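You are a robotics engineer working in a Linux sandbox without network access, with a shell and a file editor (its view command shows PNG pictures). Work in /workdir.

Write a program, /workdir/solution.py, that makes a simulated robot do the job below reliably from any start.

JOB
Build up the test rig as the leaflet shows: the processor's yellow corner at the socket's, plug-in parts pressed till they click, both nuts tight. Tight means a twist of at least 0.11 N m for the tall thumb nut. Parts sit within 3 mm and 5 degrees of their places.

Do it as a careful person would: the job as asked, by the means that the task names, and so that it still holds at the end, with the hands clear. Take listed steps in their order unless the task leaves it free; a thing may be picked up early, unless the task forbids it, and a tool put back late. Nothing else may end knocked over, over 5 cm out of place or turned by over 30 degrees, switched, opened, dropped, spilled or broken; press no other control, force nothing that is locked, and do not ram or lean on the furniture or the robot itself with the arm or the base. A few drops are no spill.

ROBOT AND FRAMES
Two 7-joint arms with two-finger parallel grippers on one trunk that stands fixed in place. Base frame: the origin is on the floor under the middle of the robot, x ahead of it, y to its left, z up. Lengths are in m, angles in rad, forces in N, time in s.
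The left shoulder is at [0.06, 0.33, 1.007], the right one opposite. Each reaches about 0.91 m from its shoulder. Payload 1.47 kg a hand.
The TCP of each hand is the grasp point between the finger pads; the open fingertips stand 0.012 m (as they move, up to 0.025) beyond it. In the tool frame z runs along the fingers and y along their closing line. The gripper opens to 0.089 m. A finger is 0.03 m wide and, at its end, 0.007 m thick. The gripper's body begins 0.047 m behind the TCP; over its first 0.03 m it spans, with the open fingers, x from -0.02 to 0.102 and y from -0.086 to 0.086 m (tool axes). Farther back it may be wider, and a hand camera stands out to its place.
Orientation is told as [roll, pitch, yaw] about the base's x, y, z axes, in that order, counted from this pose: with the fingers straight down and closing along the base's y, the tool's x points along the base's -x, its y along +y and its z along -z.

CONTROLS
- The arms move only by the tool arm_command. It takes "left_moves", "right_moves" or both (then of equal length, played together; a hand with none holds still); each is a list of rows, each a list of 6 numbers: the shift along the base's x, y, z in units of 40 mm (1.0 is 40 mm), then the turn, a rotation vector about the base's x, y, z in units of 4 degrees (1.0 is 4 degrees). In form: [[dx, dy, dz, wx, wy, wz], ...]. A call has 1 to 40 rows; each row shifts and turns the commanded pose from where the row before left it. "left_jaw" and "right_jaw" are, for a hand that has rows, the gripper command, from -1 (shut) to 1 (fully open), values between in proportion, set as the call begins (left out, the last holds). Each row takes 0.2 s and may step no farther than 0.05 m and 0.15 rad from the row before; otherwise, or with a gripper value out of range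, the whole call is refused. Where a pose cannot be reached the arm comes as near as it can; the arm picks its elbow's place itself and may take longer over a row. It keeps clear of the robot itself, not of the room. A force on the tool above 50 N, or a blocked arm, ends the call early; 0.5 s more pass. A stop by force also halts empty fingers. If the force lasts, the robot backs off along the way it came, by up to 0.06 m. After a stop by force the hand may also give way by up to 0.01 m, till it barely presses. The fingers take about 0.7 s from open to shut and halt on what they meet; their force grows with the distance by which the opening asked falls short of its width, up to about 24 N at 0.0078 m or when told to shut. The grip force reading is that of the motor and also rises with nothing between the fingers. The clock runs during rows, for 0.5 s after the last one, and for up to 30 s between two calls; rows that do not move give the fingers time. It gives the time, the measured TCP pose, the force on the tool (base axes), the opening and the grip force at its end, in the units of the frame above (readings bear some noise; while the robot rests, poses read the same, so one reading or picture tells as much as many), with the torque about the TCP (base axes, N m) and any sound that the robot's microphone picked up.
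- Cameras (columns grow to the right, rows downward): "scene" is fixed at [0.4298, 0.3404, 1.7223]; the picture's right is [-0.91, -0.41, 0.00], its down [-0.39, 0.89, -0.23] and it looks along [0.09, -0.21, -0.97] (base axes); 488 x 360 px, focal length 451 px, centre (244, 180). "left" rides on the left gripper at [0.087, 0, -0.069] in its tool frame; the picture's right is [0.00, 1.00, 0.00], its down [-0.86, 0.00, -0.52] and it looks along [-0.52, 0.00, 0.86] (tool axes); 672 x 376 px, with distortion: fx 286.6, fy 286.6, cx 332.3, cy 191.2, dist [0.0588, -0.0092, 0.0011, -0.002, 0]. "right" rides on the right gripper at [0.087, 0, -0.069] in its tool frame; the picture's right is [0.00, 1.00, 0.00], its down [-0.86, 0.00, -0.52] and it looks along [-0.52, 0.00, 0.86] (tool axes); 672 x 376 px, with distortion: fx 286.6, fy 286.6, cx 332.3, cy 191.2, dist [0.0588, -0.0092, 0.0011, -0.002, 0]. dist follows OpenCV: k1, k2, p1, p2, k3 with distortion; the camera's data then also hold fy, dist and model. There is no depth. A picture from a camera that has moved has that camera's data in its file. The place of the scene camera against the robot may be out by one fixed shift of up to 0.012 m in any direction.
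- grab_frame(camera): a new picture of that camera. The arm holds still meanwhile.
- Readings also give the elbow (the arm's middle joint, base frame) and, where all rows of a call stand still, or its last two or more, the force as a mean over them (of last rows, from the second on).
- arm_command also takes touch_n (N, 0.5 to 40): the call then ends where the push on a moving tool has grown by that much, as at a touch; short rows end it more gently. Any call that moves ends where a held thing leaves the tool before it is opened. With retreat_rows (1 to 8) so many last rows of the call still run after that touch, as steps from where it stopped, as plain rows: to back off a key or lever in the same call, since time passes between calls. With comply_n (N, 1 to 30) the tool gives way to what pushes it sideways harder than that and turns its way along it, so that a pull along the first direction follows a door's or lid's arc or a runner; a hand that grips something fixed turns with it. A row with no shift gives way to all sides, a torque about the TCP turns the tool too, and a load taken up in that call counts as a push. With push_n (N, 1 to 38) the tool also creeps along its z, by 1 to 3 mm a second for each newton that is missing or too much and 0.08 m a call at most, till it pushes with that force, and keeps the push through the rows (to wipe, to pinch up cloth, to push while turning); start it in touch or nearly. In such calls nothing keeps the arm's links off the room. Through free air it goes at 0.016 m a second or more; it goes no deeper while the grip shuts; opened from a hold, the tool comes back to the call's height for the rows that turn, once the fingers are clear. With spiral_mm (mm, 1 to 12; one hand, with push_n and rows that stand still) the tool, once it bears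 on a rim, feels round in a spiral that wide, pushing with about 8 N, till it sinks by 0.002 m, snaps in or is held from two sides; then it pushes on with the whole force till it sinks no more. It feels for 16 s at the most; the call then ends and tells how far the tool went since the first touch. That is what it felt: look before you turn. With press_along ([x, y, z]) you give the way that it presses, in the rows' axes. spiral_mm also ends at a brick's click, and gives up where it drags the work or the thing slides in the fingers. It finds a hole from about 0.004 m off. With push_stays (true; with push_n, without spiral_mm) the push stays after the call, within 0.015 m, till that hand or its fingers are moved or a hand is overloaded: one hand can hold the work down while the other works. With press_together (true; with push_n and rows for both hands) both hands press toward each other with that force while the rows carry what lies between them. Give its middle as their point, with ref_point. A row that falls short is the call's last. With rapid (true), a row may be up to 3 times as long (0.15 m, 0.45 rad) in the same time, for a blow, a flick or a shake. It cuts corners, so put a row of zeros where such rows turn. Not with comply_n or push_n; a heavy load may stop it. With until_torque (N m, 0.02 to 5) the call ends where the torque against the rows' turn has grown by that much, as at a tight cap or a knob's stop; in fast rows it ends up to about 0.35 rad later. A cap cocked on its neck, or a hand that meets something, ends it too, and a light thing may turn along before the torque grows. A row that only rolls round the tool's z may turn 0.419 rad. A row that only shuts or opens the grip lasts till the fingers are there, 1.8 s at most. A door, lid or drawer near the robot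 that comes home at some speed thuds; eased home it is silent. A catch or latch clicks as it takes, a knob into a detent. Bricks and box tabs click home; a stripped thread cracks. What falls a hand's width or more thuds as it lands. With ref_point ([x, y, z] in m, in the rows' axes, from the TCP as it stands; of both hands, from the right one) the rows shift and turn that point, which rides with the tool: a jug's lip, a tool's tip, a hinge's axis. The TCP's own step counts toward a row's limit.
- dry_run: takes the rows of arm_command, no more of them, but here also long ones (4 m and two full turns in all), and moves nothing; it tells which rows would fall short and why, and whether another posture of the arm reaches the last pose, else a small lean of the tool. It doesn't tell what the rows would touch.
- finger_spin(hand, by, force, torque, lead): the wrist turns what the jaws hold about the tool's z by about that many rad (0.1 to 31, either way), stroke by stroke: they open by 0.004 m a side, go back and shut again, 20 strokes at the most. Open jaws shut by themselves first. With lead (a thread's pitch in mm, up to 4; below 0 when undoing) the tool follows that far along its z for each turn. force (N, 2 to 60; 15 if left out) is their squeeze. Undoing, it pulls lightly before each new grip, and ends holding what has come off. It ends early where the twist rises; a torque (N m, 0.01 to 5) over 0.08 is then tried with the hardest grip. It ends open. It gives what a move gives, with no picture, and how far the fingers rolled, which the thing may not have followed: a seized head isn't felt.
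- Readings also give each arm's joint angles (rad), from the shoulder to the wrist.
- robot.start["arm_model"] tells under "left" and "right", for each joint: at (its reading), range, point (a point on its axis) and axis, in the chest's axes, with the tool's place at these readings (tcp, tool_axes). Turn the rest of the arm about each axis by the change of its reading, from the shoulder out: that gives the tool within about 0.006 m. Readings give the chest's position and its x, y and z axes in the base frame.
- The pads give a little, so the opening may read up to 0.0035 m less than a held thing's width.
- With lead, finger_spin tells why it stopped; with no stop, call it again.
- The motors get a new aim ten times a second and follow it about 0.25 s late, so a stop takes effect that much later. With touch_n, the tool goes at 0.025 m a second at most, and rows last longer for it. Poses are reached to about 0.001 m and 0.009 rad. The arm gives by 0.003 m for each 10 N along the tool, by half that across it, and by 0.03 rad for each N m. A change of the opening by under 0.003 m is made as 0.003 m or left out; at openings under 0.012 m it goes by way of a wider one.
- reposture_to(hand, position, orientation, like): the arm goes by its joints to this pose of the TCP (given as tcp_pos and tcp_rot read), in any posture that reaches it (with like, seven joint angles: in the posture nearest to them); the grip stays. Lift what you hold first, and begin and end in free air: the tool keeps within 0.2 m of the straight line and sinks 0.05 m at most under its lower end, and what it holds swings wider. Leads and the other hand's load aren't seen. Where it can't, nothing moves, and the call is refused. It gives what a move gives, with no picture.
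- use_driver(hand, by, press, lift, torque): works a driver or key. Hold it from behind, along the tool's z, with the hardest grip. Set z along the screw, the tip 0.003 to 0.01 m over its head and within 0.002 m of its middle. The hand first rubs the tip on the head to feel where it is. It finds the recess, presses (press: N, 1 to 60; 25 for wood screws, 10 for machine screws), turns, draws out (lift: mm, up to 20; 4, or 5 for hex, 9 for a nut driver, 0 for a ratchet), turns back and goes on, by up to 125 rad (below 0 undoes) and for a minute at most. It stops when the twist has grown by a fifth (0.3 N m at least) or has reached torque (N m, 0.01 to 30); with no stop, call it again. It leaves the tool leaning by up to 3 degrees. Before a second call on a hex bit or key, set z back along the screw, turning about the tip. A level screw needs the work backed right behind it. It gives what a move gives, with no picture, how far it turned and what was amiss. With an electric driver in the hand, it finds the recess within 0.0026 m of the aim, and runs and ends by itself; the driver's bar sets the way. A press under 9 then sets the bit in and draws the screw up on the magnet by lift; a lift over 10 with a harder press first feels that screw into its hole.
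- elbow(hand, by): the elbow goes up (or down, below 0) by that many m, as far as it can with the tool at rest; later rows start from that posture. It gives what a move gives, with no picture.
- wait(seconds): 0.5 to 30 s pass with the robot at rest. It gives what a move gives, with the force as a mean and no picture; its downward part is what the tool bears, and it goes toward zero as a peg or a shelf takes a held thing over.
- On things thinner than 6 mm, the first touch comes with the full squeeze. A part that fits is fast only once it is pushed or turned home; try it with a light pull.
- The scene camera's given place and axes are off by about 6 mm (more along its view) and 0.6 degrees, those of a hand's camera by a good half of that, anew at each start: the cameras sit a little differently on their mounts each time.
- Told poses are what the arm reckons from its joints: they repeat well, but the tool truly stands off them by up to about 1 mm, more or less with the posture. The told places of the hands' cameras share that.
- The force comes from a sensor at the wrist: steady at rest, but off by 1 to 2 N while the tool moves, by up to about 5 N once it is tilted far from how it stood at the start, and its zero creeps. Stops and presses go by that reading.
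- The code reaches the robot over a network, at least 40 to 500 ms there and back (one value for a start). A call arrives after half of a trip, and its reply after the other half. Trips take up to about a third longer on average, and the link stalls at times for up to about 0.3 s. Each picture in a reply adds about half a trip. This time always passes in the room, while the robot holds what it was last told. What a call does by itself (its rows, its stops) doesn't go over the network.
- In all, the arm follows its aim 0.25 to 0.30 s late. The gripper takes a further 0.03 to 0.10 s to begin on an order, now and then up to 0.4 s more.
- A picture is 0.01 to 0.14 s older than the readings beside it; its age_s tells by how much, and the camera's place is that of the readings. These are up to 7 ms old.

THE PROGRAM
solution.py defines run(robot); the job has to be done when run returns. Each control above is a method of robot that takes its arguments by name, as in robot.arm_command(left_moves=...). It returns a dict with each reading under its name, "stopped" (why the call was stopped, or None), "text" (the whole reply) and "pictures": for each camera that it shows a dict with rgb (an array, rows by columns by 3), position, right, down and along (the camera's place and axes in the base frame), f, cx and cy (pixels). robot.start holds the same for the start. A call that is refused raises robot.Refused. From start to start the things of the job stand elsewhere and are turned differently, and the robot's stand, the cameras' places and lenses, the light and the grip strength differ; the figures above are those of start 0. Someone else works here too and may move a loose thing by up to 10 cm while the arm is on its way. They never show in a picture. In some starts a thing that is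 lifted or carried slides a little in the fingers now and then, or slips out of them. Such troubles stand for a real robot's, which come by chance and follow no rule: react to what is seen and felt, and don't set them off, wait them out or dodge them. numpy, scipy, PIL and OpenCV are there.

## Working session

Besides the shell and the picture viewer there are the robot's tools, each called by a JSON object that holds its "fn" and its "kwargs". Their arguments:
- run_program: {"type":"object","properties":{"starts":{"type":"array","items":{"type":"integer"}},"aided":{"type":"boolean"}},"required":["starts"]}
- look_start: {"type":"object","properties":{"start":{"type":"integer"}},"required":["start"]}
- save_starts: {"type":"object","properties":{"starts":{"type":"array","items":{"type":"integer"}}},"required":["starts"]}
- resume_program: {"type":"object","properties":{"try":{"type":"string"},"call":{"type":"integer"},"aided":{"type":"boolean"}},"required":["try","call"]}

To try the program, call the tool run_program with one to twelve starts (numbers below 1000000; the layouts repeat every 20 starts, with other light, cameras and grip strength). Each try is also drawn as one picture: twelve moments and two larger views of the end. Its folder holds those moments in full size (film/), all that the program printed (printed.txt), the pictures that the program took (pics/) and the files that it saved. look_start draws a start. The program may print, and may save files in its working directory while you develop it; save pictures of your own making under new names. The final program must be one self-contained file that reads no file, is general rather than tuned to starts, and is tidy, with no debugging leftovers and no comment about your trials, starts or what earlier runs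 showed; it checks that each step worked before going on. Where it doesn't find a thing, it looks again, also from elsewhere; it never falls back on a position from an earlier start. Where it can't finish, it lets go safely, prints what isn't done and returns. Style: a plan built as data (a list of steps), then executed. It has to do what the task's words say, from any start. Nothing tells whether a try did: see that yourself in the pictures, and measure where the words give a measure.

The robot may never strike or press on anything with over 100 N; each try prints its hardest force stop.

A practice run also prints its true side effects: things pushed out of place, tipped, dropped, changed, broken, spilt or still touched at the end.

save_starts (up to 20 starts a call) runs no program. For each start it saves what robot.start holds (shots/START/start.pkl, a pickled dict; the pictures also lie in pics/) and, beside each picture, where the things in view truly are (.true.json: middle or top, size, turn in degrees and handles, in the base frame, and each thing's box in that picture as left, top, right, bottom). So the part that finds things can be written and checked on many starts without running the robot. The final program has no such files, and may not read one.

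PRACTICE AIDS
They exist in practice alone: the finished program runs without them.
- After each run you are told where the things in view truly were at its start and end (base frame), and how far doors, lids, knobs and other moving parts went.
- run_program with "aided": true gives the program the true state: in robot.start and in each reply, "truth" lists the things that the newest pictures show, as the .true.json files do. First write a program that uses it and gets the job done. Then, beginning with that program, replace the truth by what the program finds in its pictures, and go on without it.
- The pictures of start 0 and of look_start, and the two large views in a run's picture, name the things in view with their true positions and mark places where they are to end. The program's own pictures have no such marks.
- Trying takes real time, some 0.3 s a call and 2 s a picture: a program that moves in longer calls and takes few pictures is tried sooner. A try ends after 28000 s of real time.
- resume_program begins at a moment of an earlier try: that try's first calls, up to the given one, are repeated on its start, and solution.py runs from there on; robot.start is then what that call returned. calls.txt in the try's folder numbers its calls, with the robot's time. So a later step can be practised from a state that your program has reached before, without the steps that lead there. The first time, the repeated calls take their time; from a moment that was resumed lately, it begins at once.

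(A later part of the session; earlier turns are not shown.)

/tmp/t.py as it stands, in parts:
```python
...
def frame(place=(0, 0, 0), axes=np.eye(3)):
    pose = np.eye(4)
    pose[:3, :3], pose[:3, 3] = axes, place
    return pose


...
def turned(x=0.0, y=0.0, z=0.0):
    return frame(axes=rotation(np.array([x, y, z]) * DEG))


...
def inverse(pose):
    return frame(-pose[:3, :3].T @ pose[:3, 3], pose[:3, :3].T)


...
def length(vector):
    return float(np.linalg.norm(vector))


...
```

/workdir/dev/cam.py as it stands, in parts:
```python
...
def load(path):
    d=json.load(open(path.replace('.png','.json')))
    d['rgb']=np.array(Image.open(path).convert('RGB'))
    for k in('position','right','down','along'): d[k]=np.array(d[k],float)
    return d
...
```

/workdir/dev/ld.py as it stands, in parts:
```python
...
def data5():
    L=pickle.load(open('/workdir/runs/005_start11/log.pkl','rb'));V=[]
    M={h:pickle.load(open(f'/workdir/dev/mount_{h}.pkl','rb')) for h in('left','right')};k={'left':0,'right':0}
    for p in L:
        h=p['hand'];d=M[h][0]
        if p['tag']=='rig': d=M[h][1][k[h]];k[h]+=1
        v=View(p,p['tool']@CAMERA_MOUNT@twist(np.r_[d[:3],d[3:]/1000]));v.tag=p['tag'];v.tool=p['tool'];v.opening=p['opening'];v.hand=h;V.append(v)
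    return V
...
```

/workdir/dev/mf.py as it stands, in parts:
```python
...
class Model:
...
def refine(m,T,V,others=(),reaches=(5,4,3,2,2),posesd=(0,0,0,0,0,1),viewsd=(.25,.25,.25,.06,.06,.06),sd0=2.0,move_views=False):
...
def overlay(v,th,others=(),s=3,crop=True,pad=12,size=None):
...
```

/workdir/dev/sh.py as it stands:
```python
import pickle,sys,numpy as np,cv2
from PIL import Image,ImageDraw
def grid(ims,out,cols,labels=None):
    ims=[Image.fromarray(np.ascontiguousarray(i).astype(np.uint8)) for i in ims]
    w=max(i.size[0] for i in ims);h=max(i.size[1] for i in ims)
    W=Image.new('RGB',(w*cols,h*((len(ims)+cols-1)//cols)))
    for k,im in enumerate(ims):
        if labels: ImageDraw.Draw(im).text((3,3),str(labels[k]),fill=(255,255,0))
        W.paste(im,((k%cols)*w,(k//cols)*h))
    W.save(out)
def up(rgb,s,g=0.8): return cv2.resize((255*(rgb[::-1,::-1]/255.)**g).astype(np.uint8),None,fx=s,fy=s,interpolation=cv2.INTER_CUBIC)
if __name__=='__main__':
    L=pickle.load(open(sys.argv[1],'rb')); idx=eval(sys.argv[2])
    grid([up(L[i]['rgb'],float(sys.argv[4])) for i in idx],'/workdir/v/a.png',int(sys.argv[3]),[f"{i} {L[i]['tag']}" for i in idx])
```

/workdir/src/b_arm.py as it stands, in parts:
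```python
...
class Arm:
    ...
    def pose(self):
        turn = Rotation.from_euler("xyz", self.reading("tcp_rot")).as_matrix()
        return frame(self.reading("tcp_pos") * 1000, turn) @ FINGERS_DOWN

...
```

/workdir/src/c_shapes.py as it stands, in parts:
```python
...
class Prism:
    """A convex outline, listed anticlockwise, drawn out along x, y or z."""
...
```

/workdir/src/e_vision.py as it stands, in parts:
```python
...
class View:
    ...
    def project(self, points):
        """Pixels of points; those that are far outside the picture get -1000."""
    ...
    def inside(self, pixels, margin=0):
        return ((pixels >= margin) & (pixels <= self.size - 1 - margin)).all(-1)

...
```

View /workdir/v/a.png

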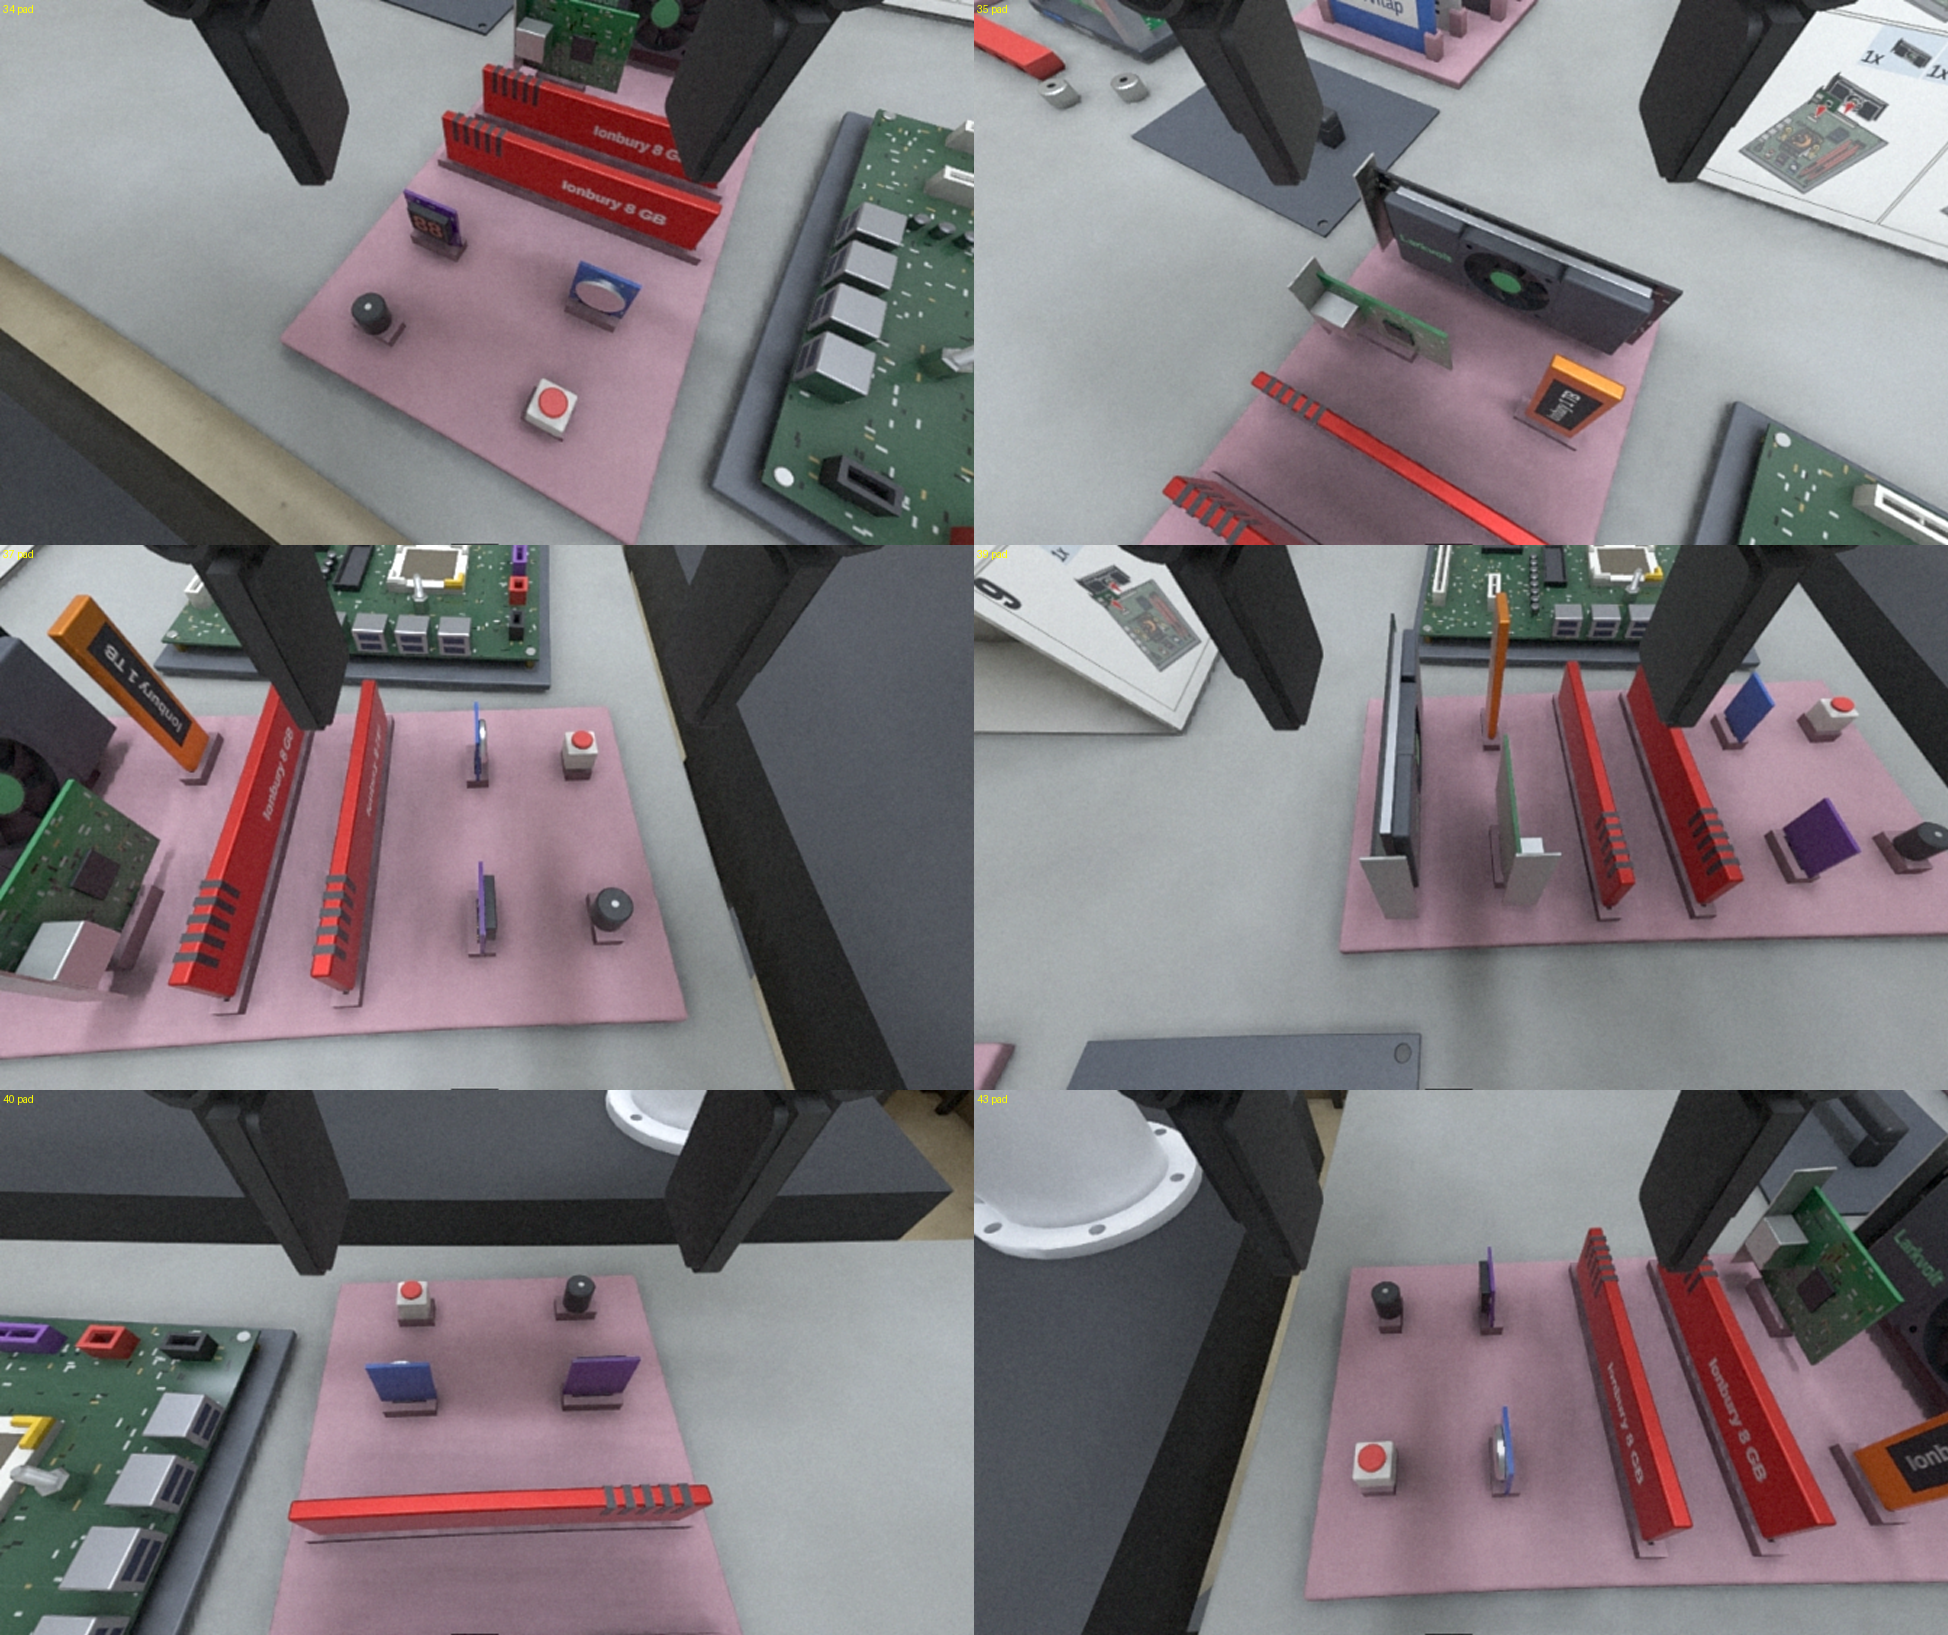

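```bash
cd /workdir/dev && python3 - <<'E'
from ld import *
V=data5()
grid([up(V[i].image,1.45,0.55) for i in (46,48,49,50,51,52,53,54)],'../v/a.png',2,[f'{i} {V[i].opening:.1f}' for i in (46,48,49,50,51,52,53,54)])
grid([up(V[i].image,1.45,0.55) for i in (55,56)],'../v/b.png',2)
E
```

```text
(no output)
```

View /workdir/v/a.png

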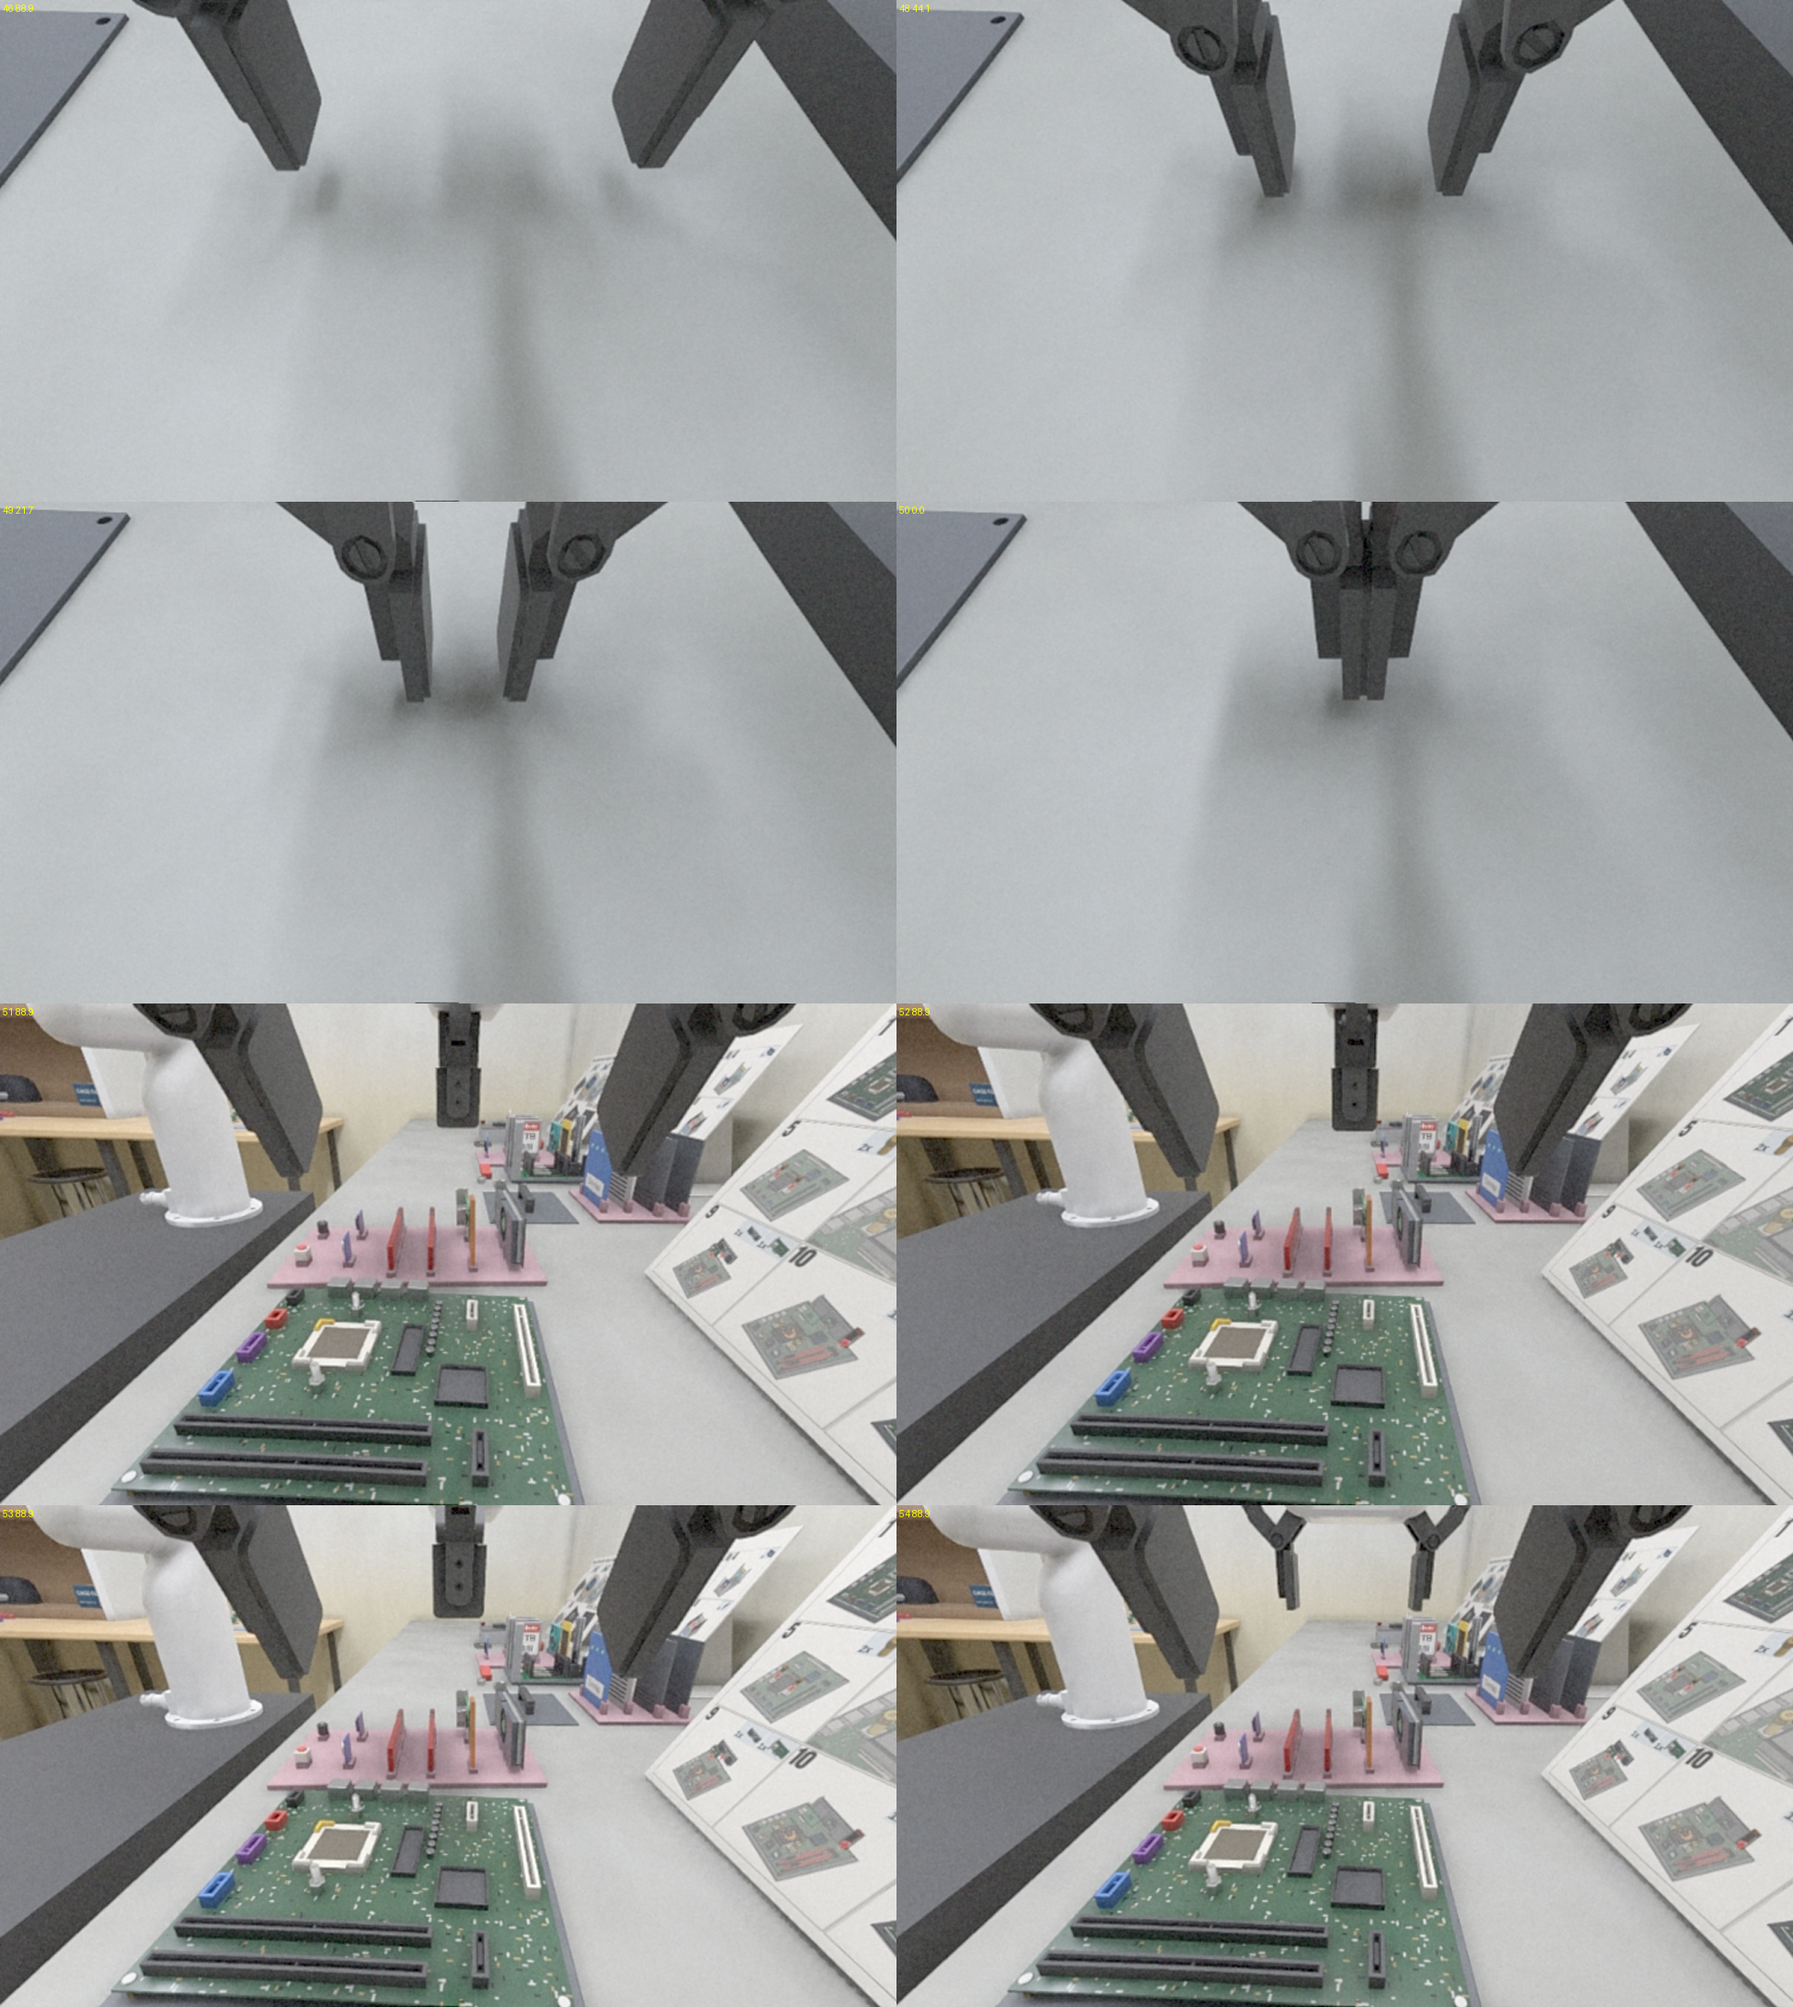

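```bash
cd /workdir/dev && cat > m_fin.py <<'E'
from mf import *
import copy
A=data5();L=pickle.load(open('/workdir/runs/005_start11/log.pkl','rb'))
def reach(w): return np.sqrt(50**2-(w/2-10.7)**2)-24.9
V=[]
for i in (46,47,48,49,54,55,53,52):
    tool,w=L[i]['tools']['left']
    for s in(0,180):
        v=copy.copy(A[i]);v.pose=inverse(tool@turned(z=s)@frame((0,w/2,reach(w))))@A[i].pose;V.append(v)
m=Model('''
G=(45,45,45);h,c=P(15),P(4);t=P(0.0);g=P(1.0);k=P(-1.0)
def plate(h,t): return [(t,-h+c),(t,h-c),(t-c,h),(-40,h),(-40,-h),(t-c,-h)]
M=[Prism(plate(h,t),(P(1.5),P(7)),G,1),Prism(plate(h-g,k),(P(0.0),1.5),G,1)]
b,e,d=P(9),P(-4),P(6)
M+=[Prism([(e,-b+d),(e,b-d),(e-d,b),(-45,b),(-45,-b),(e-d,-b)],(6,P(12)),G,1)]
M+=[Prism([(P(5),P(-38)),(5,-70),(P(40),-70),(P(20),P(-36)),(P(12),P(-32))],(-P(12),12),G,0)]
''',1.5)
th=refine(m,np.eye(4),V,move_views=True,reaches=(8,6,4,3,2),posesd=(0,0,0,0,0,0),viewsd=(.1,.1,.1,.03,.03,.03),sd0=4)
grid([overlay(V[k],th,size=520) for k in(0,1,2,3,4,5,6,7,8,9,10,12)],'../v/a.png',4)
E
python3 m_fin.py
```

```text
G=(45,45,45);h,c=P(15.8),P(2.5);t=P(0.2);g=P(0.7);k=P(-0.8)
def plate(h,t): return [(t,-h+c),(t,h-c),(t-c,h),(-40,h),(-40,-h),(t-c,-h)]
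M=[Prism(plate(h,t),(P(2.0),P(7.0)),G,1),Prism(plate(h-g,k),(P(0.2),1.5),G,1)]
b,e,d=P(7.3),P(-8.0)?,P(2.8)?
M+=[Prism([(e,-b+d),(e,b-d),(e-d,b),(-45,b),(-45,-b),(e-d,-b)],(6,P(14.2)?),G,1)]
M+=[Prism([(P(3.2)?,P(-39.6)?),(5,-70),(P(38.3)?,-70),(P(23.8)?,P(-33.8)?),(P(14.0)?,P(-31.0)?)],(-P(19.0)?,12),G,0)]
# pose [ 0.  0. -0.] -0.0 [ 0. -0. -0.] meanw 0.51 rms 0.33
```

View /workdir/v/a.png

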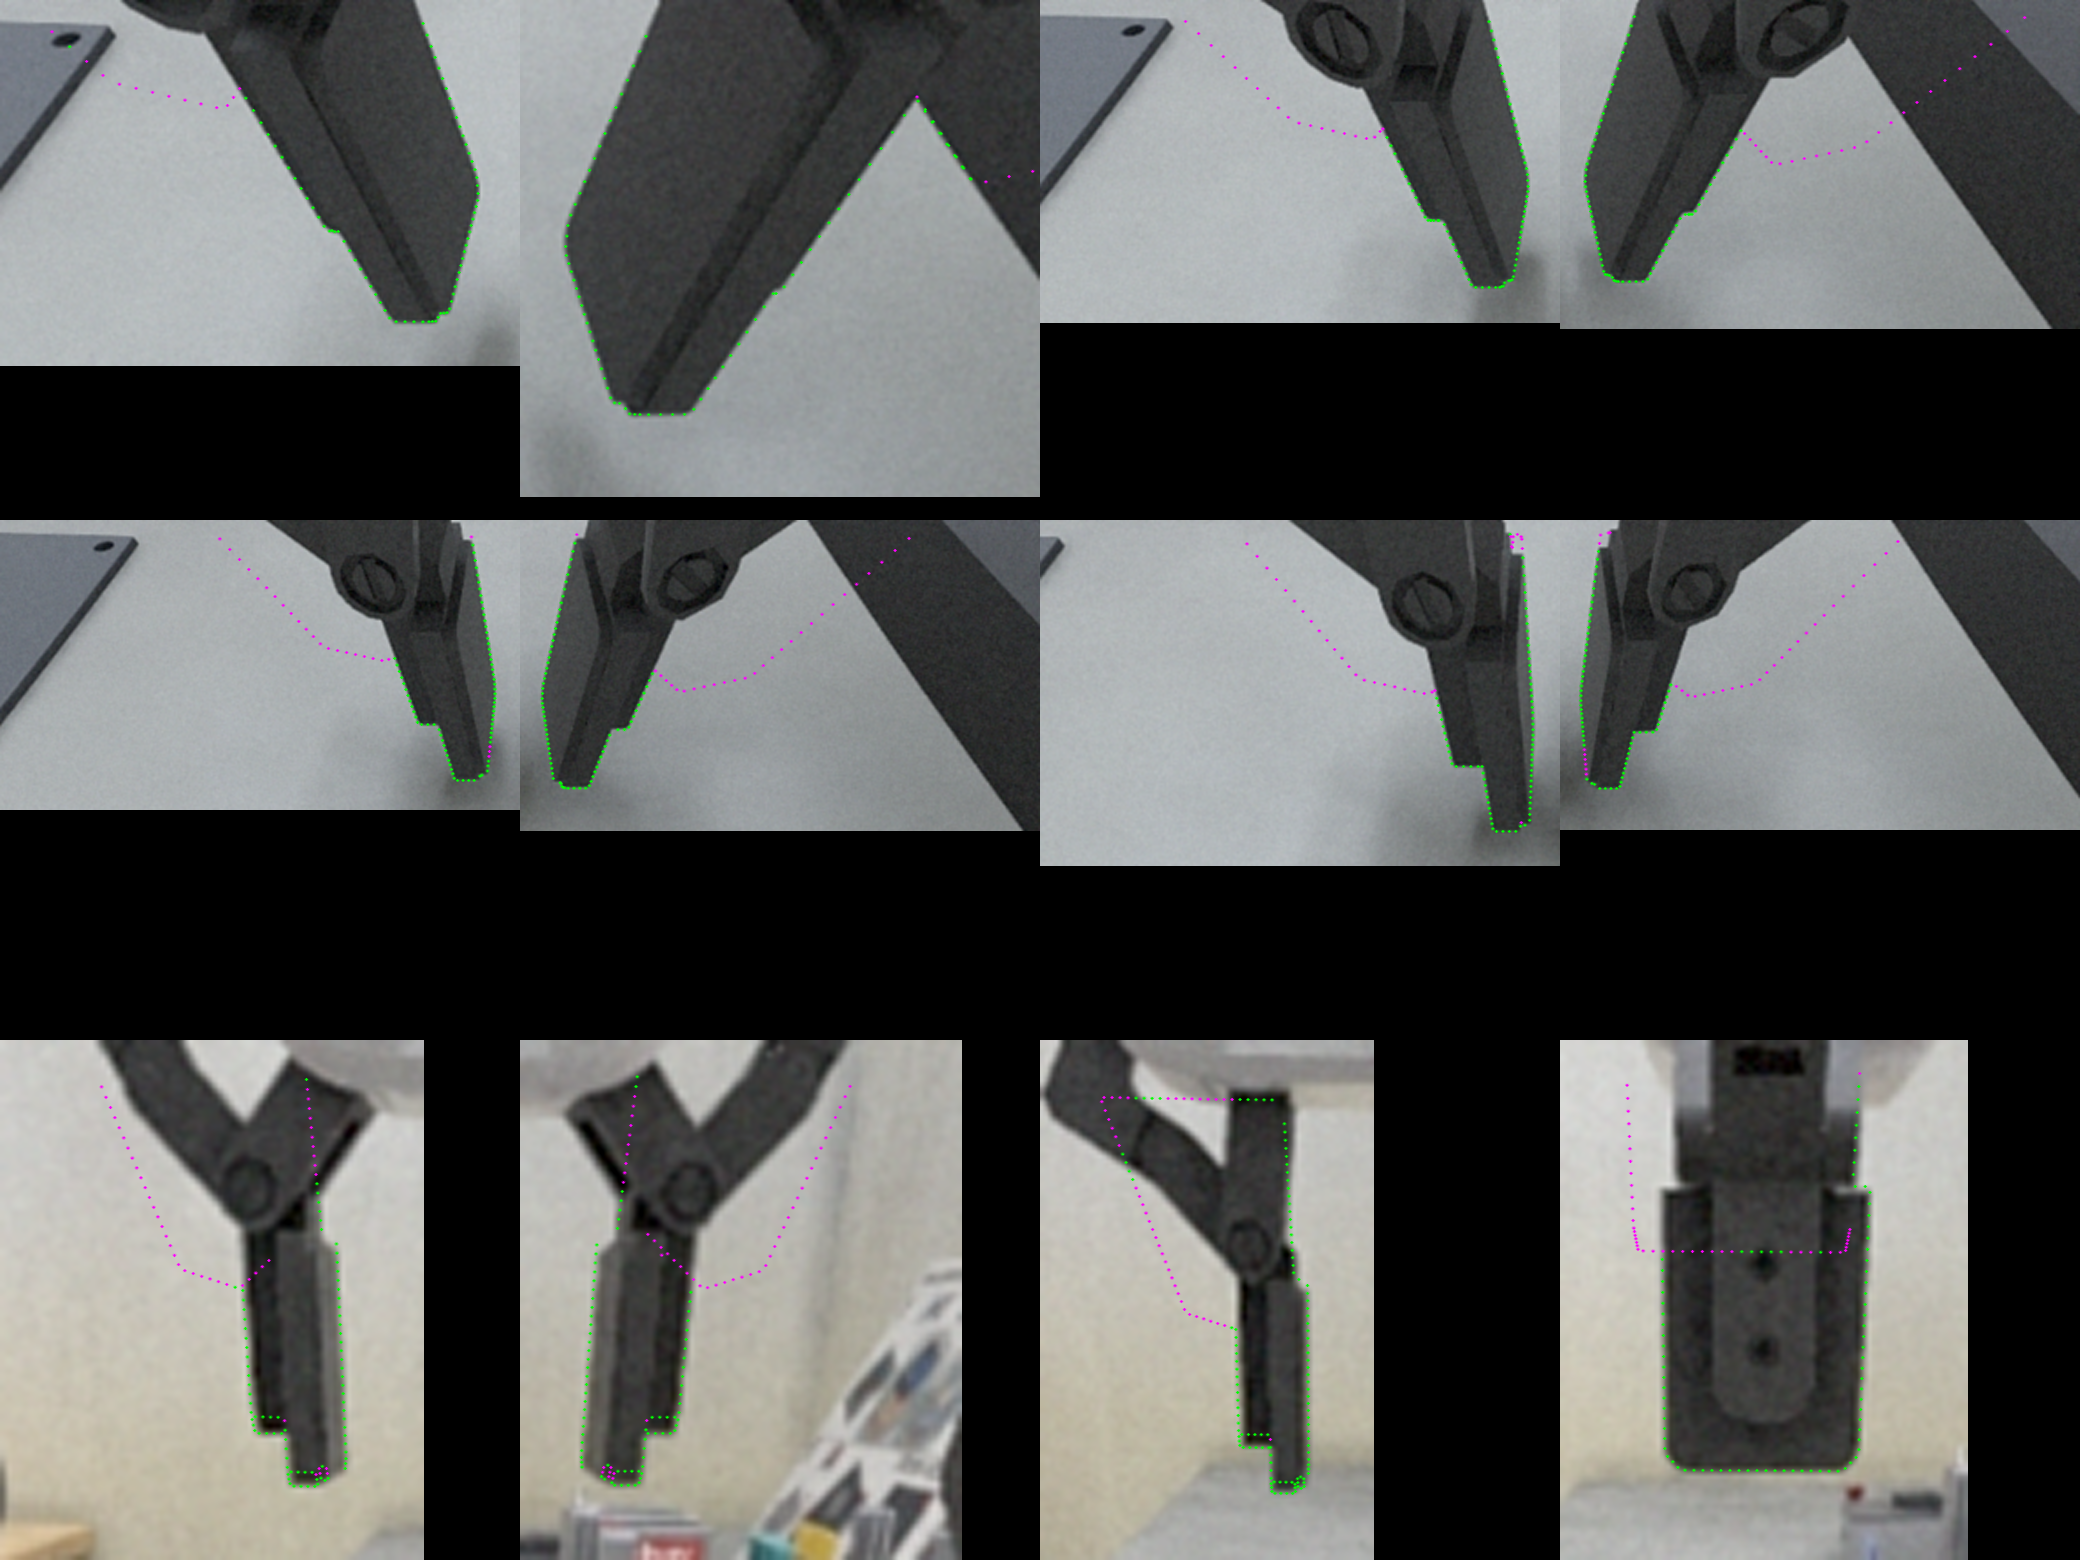

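```bash
cd /workdir/dev && cat >> ld.py <<'E'
def crops(V,c,r,n=6,size=330,g=0.65):
    out=[]
    for k,v in enumerate(V):
        p=v.project(np.array(c,float));d=length(v.pose[:3,3]-c);q=r/d*v.focal*1.15
        if not v.inside(p,q*0.4) or (p[1]>245 and abs(abs(p[0]-332)-140)<55): continue
        M=np.array([[-size/2/q,0,size/2+p[0]*size/2/q],[0,-size/2/q,size/2+p[1]*size/2/q]])
        im=cv2.warpAffine((255*(v.image/255)**g).astype(np.uint8),M,(size,size),flags=cv2.INTER_CUBIC)
        cv2.putText(im,str(k),(3,14),0,0.5,(255,255,0),1);out.append((d,im))
    out.sort(key=lambda t:t[0]);out=[o[1] for o in out[:n]]
    return out+[np.zeros((size,size,3))]*(n-len(out))
E
python3 - <<'E'
from ld import *
V=data5()[:46]
I=[]
for c,r in (((258,222,760),17),((261,142,760),17),((306,224,765),24),((309,144,765),24),((441,219,780),45),((448,139,790),48)): I+=crops(V,c,r)
grid(I,'../v/a.png',6)
I=crops(V,(494,188,785),85,6,660)+crops(V,(380,230,765),45,3,660)
grid(I,'../v/b.png',3)
E
```

```text
(no output)
```

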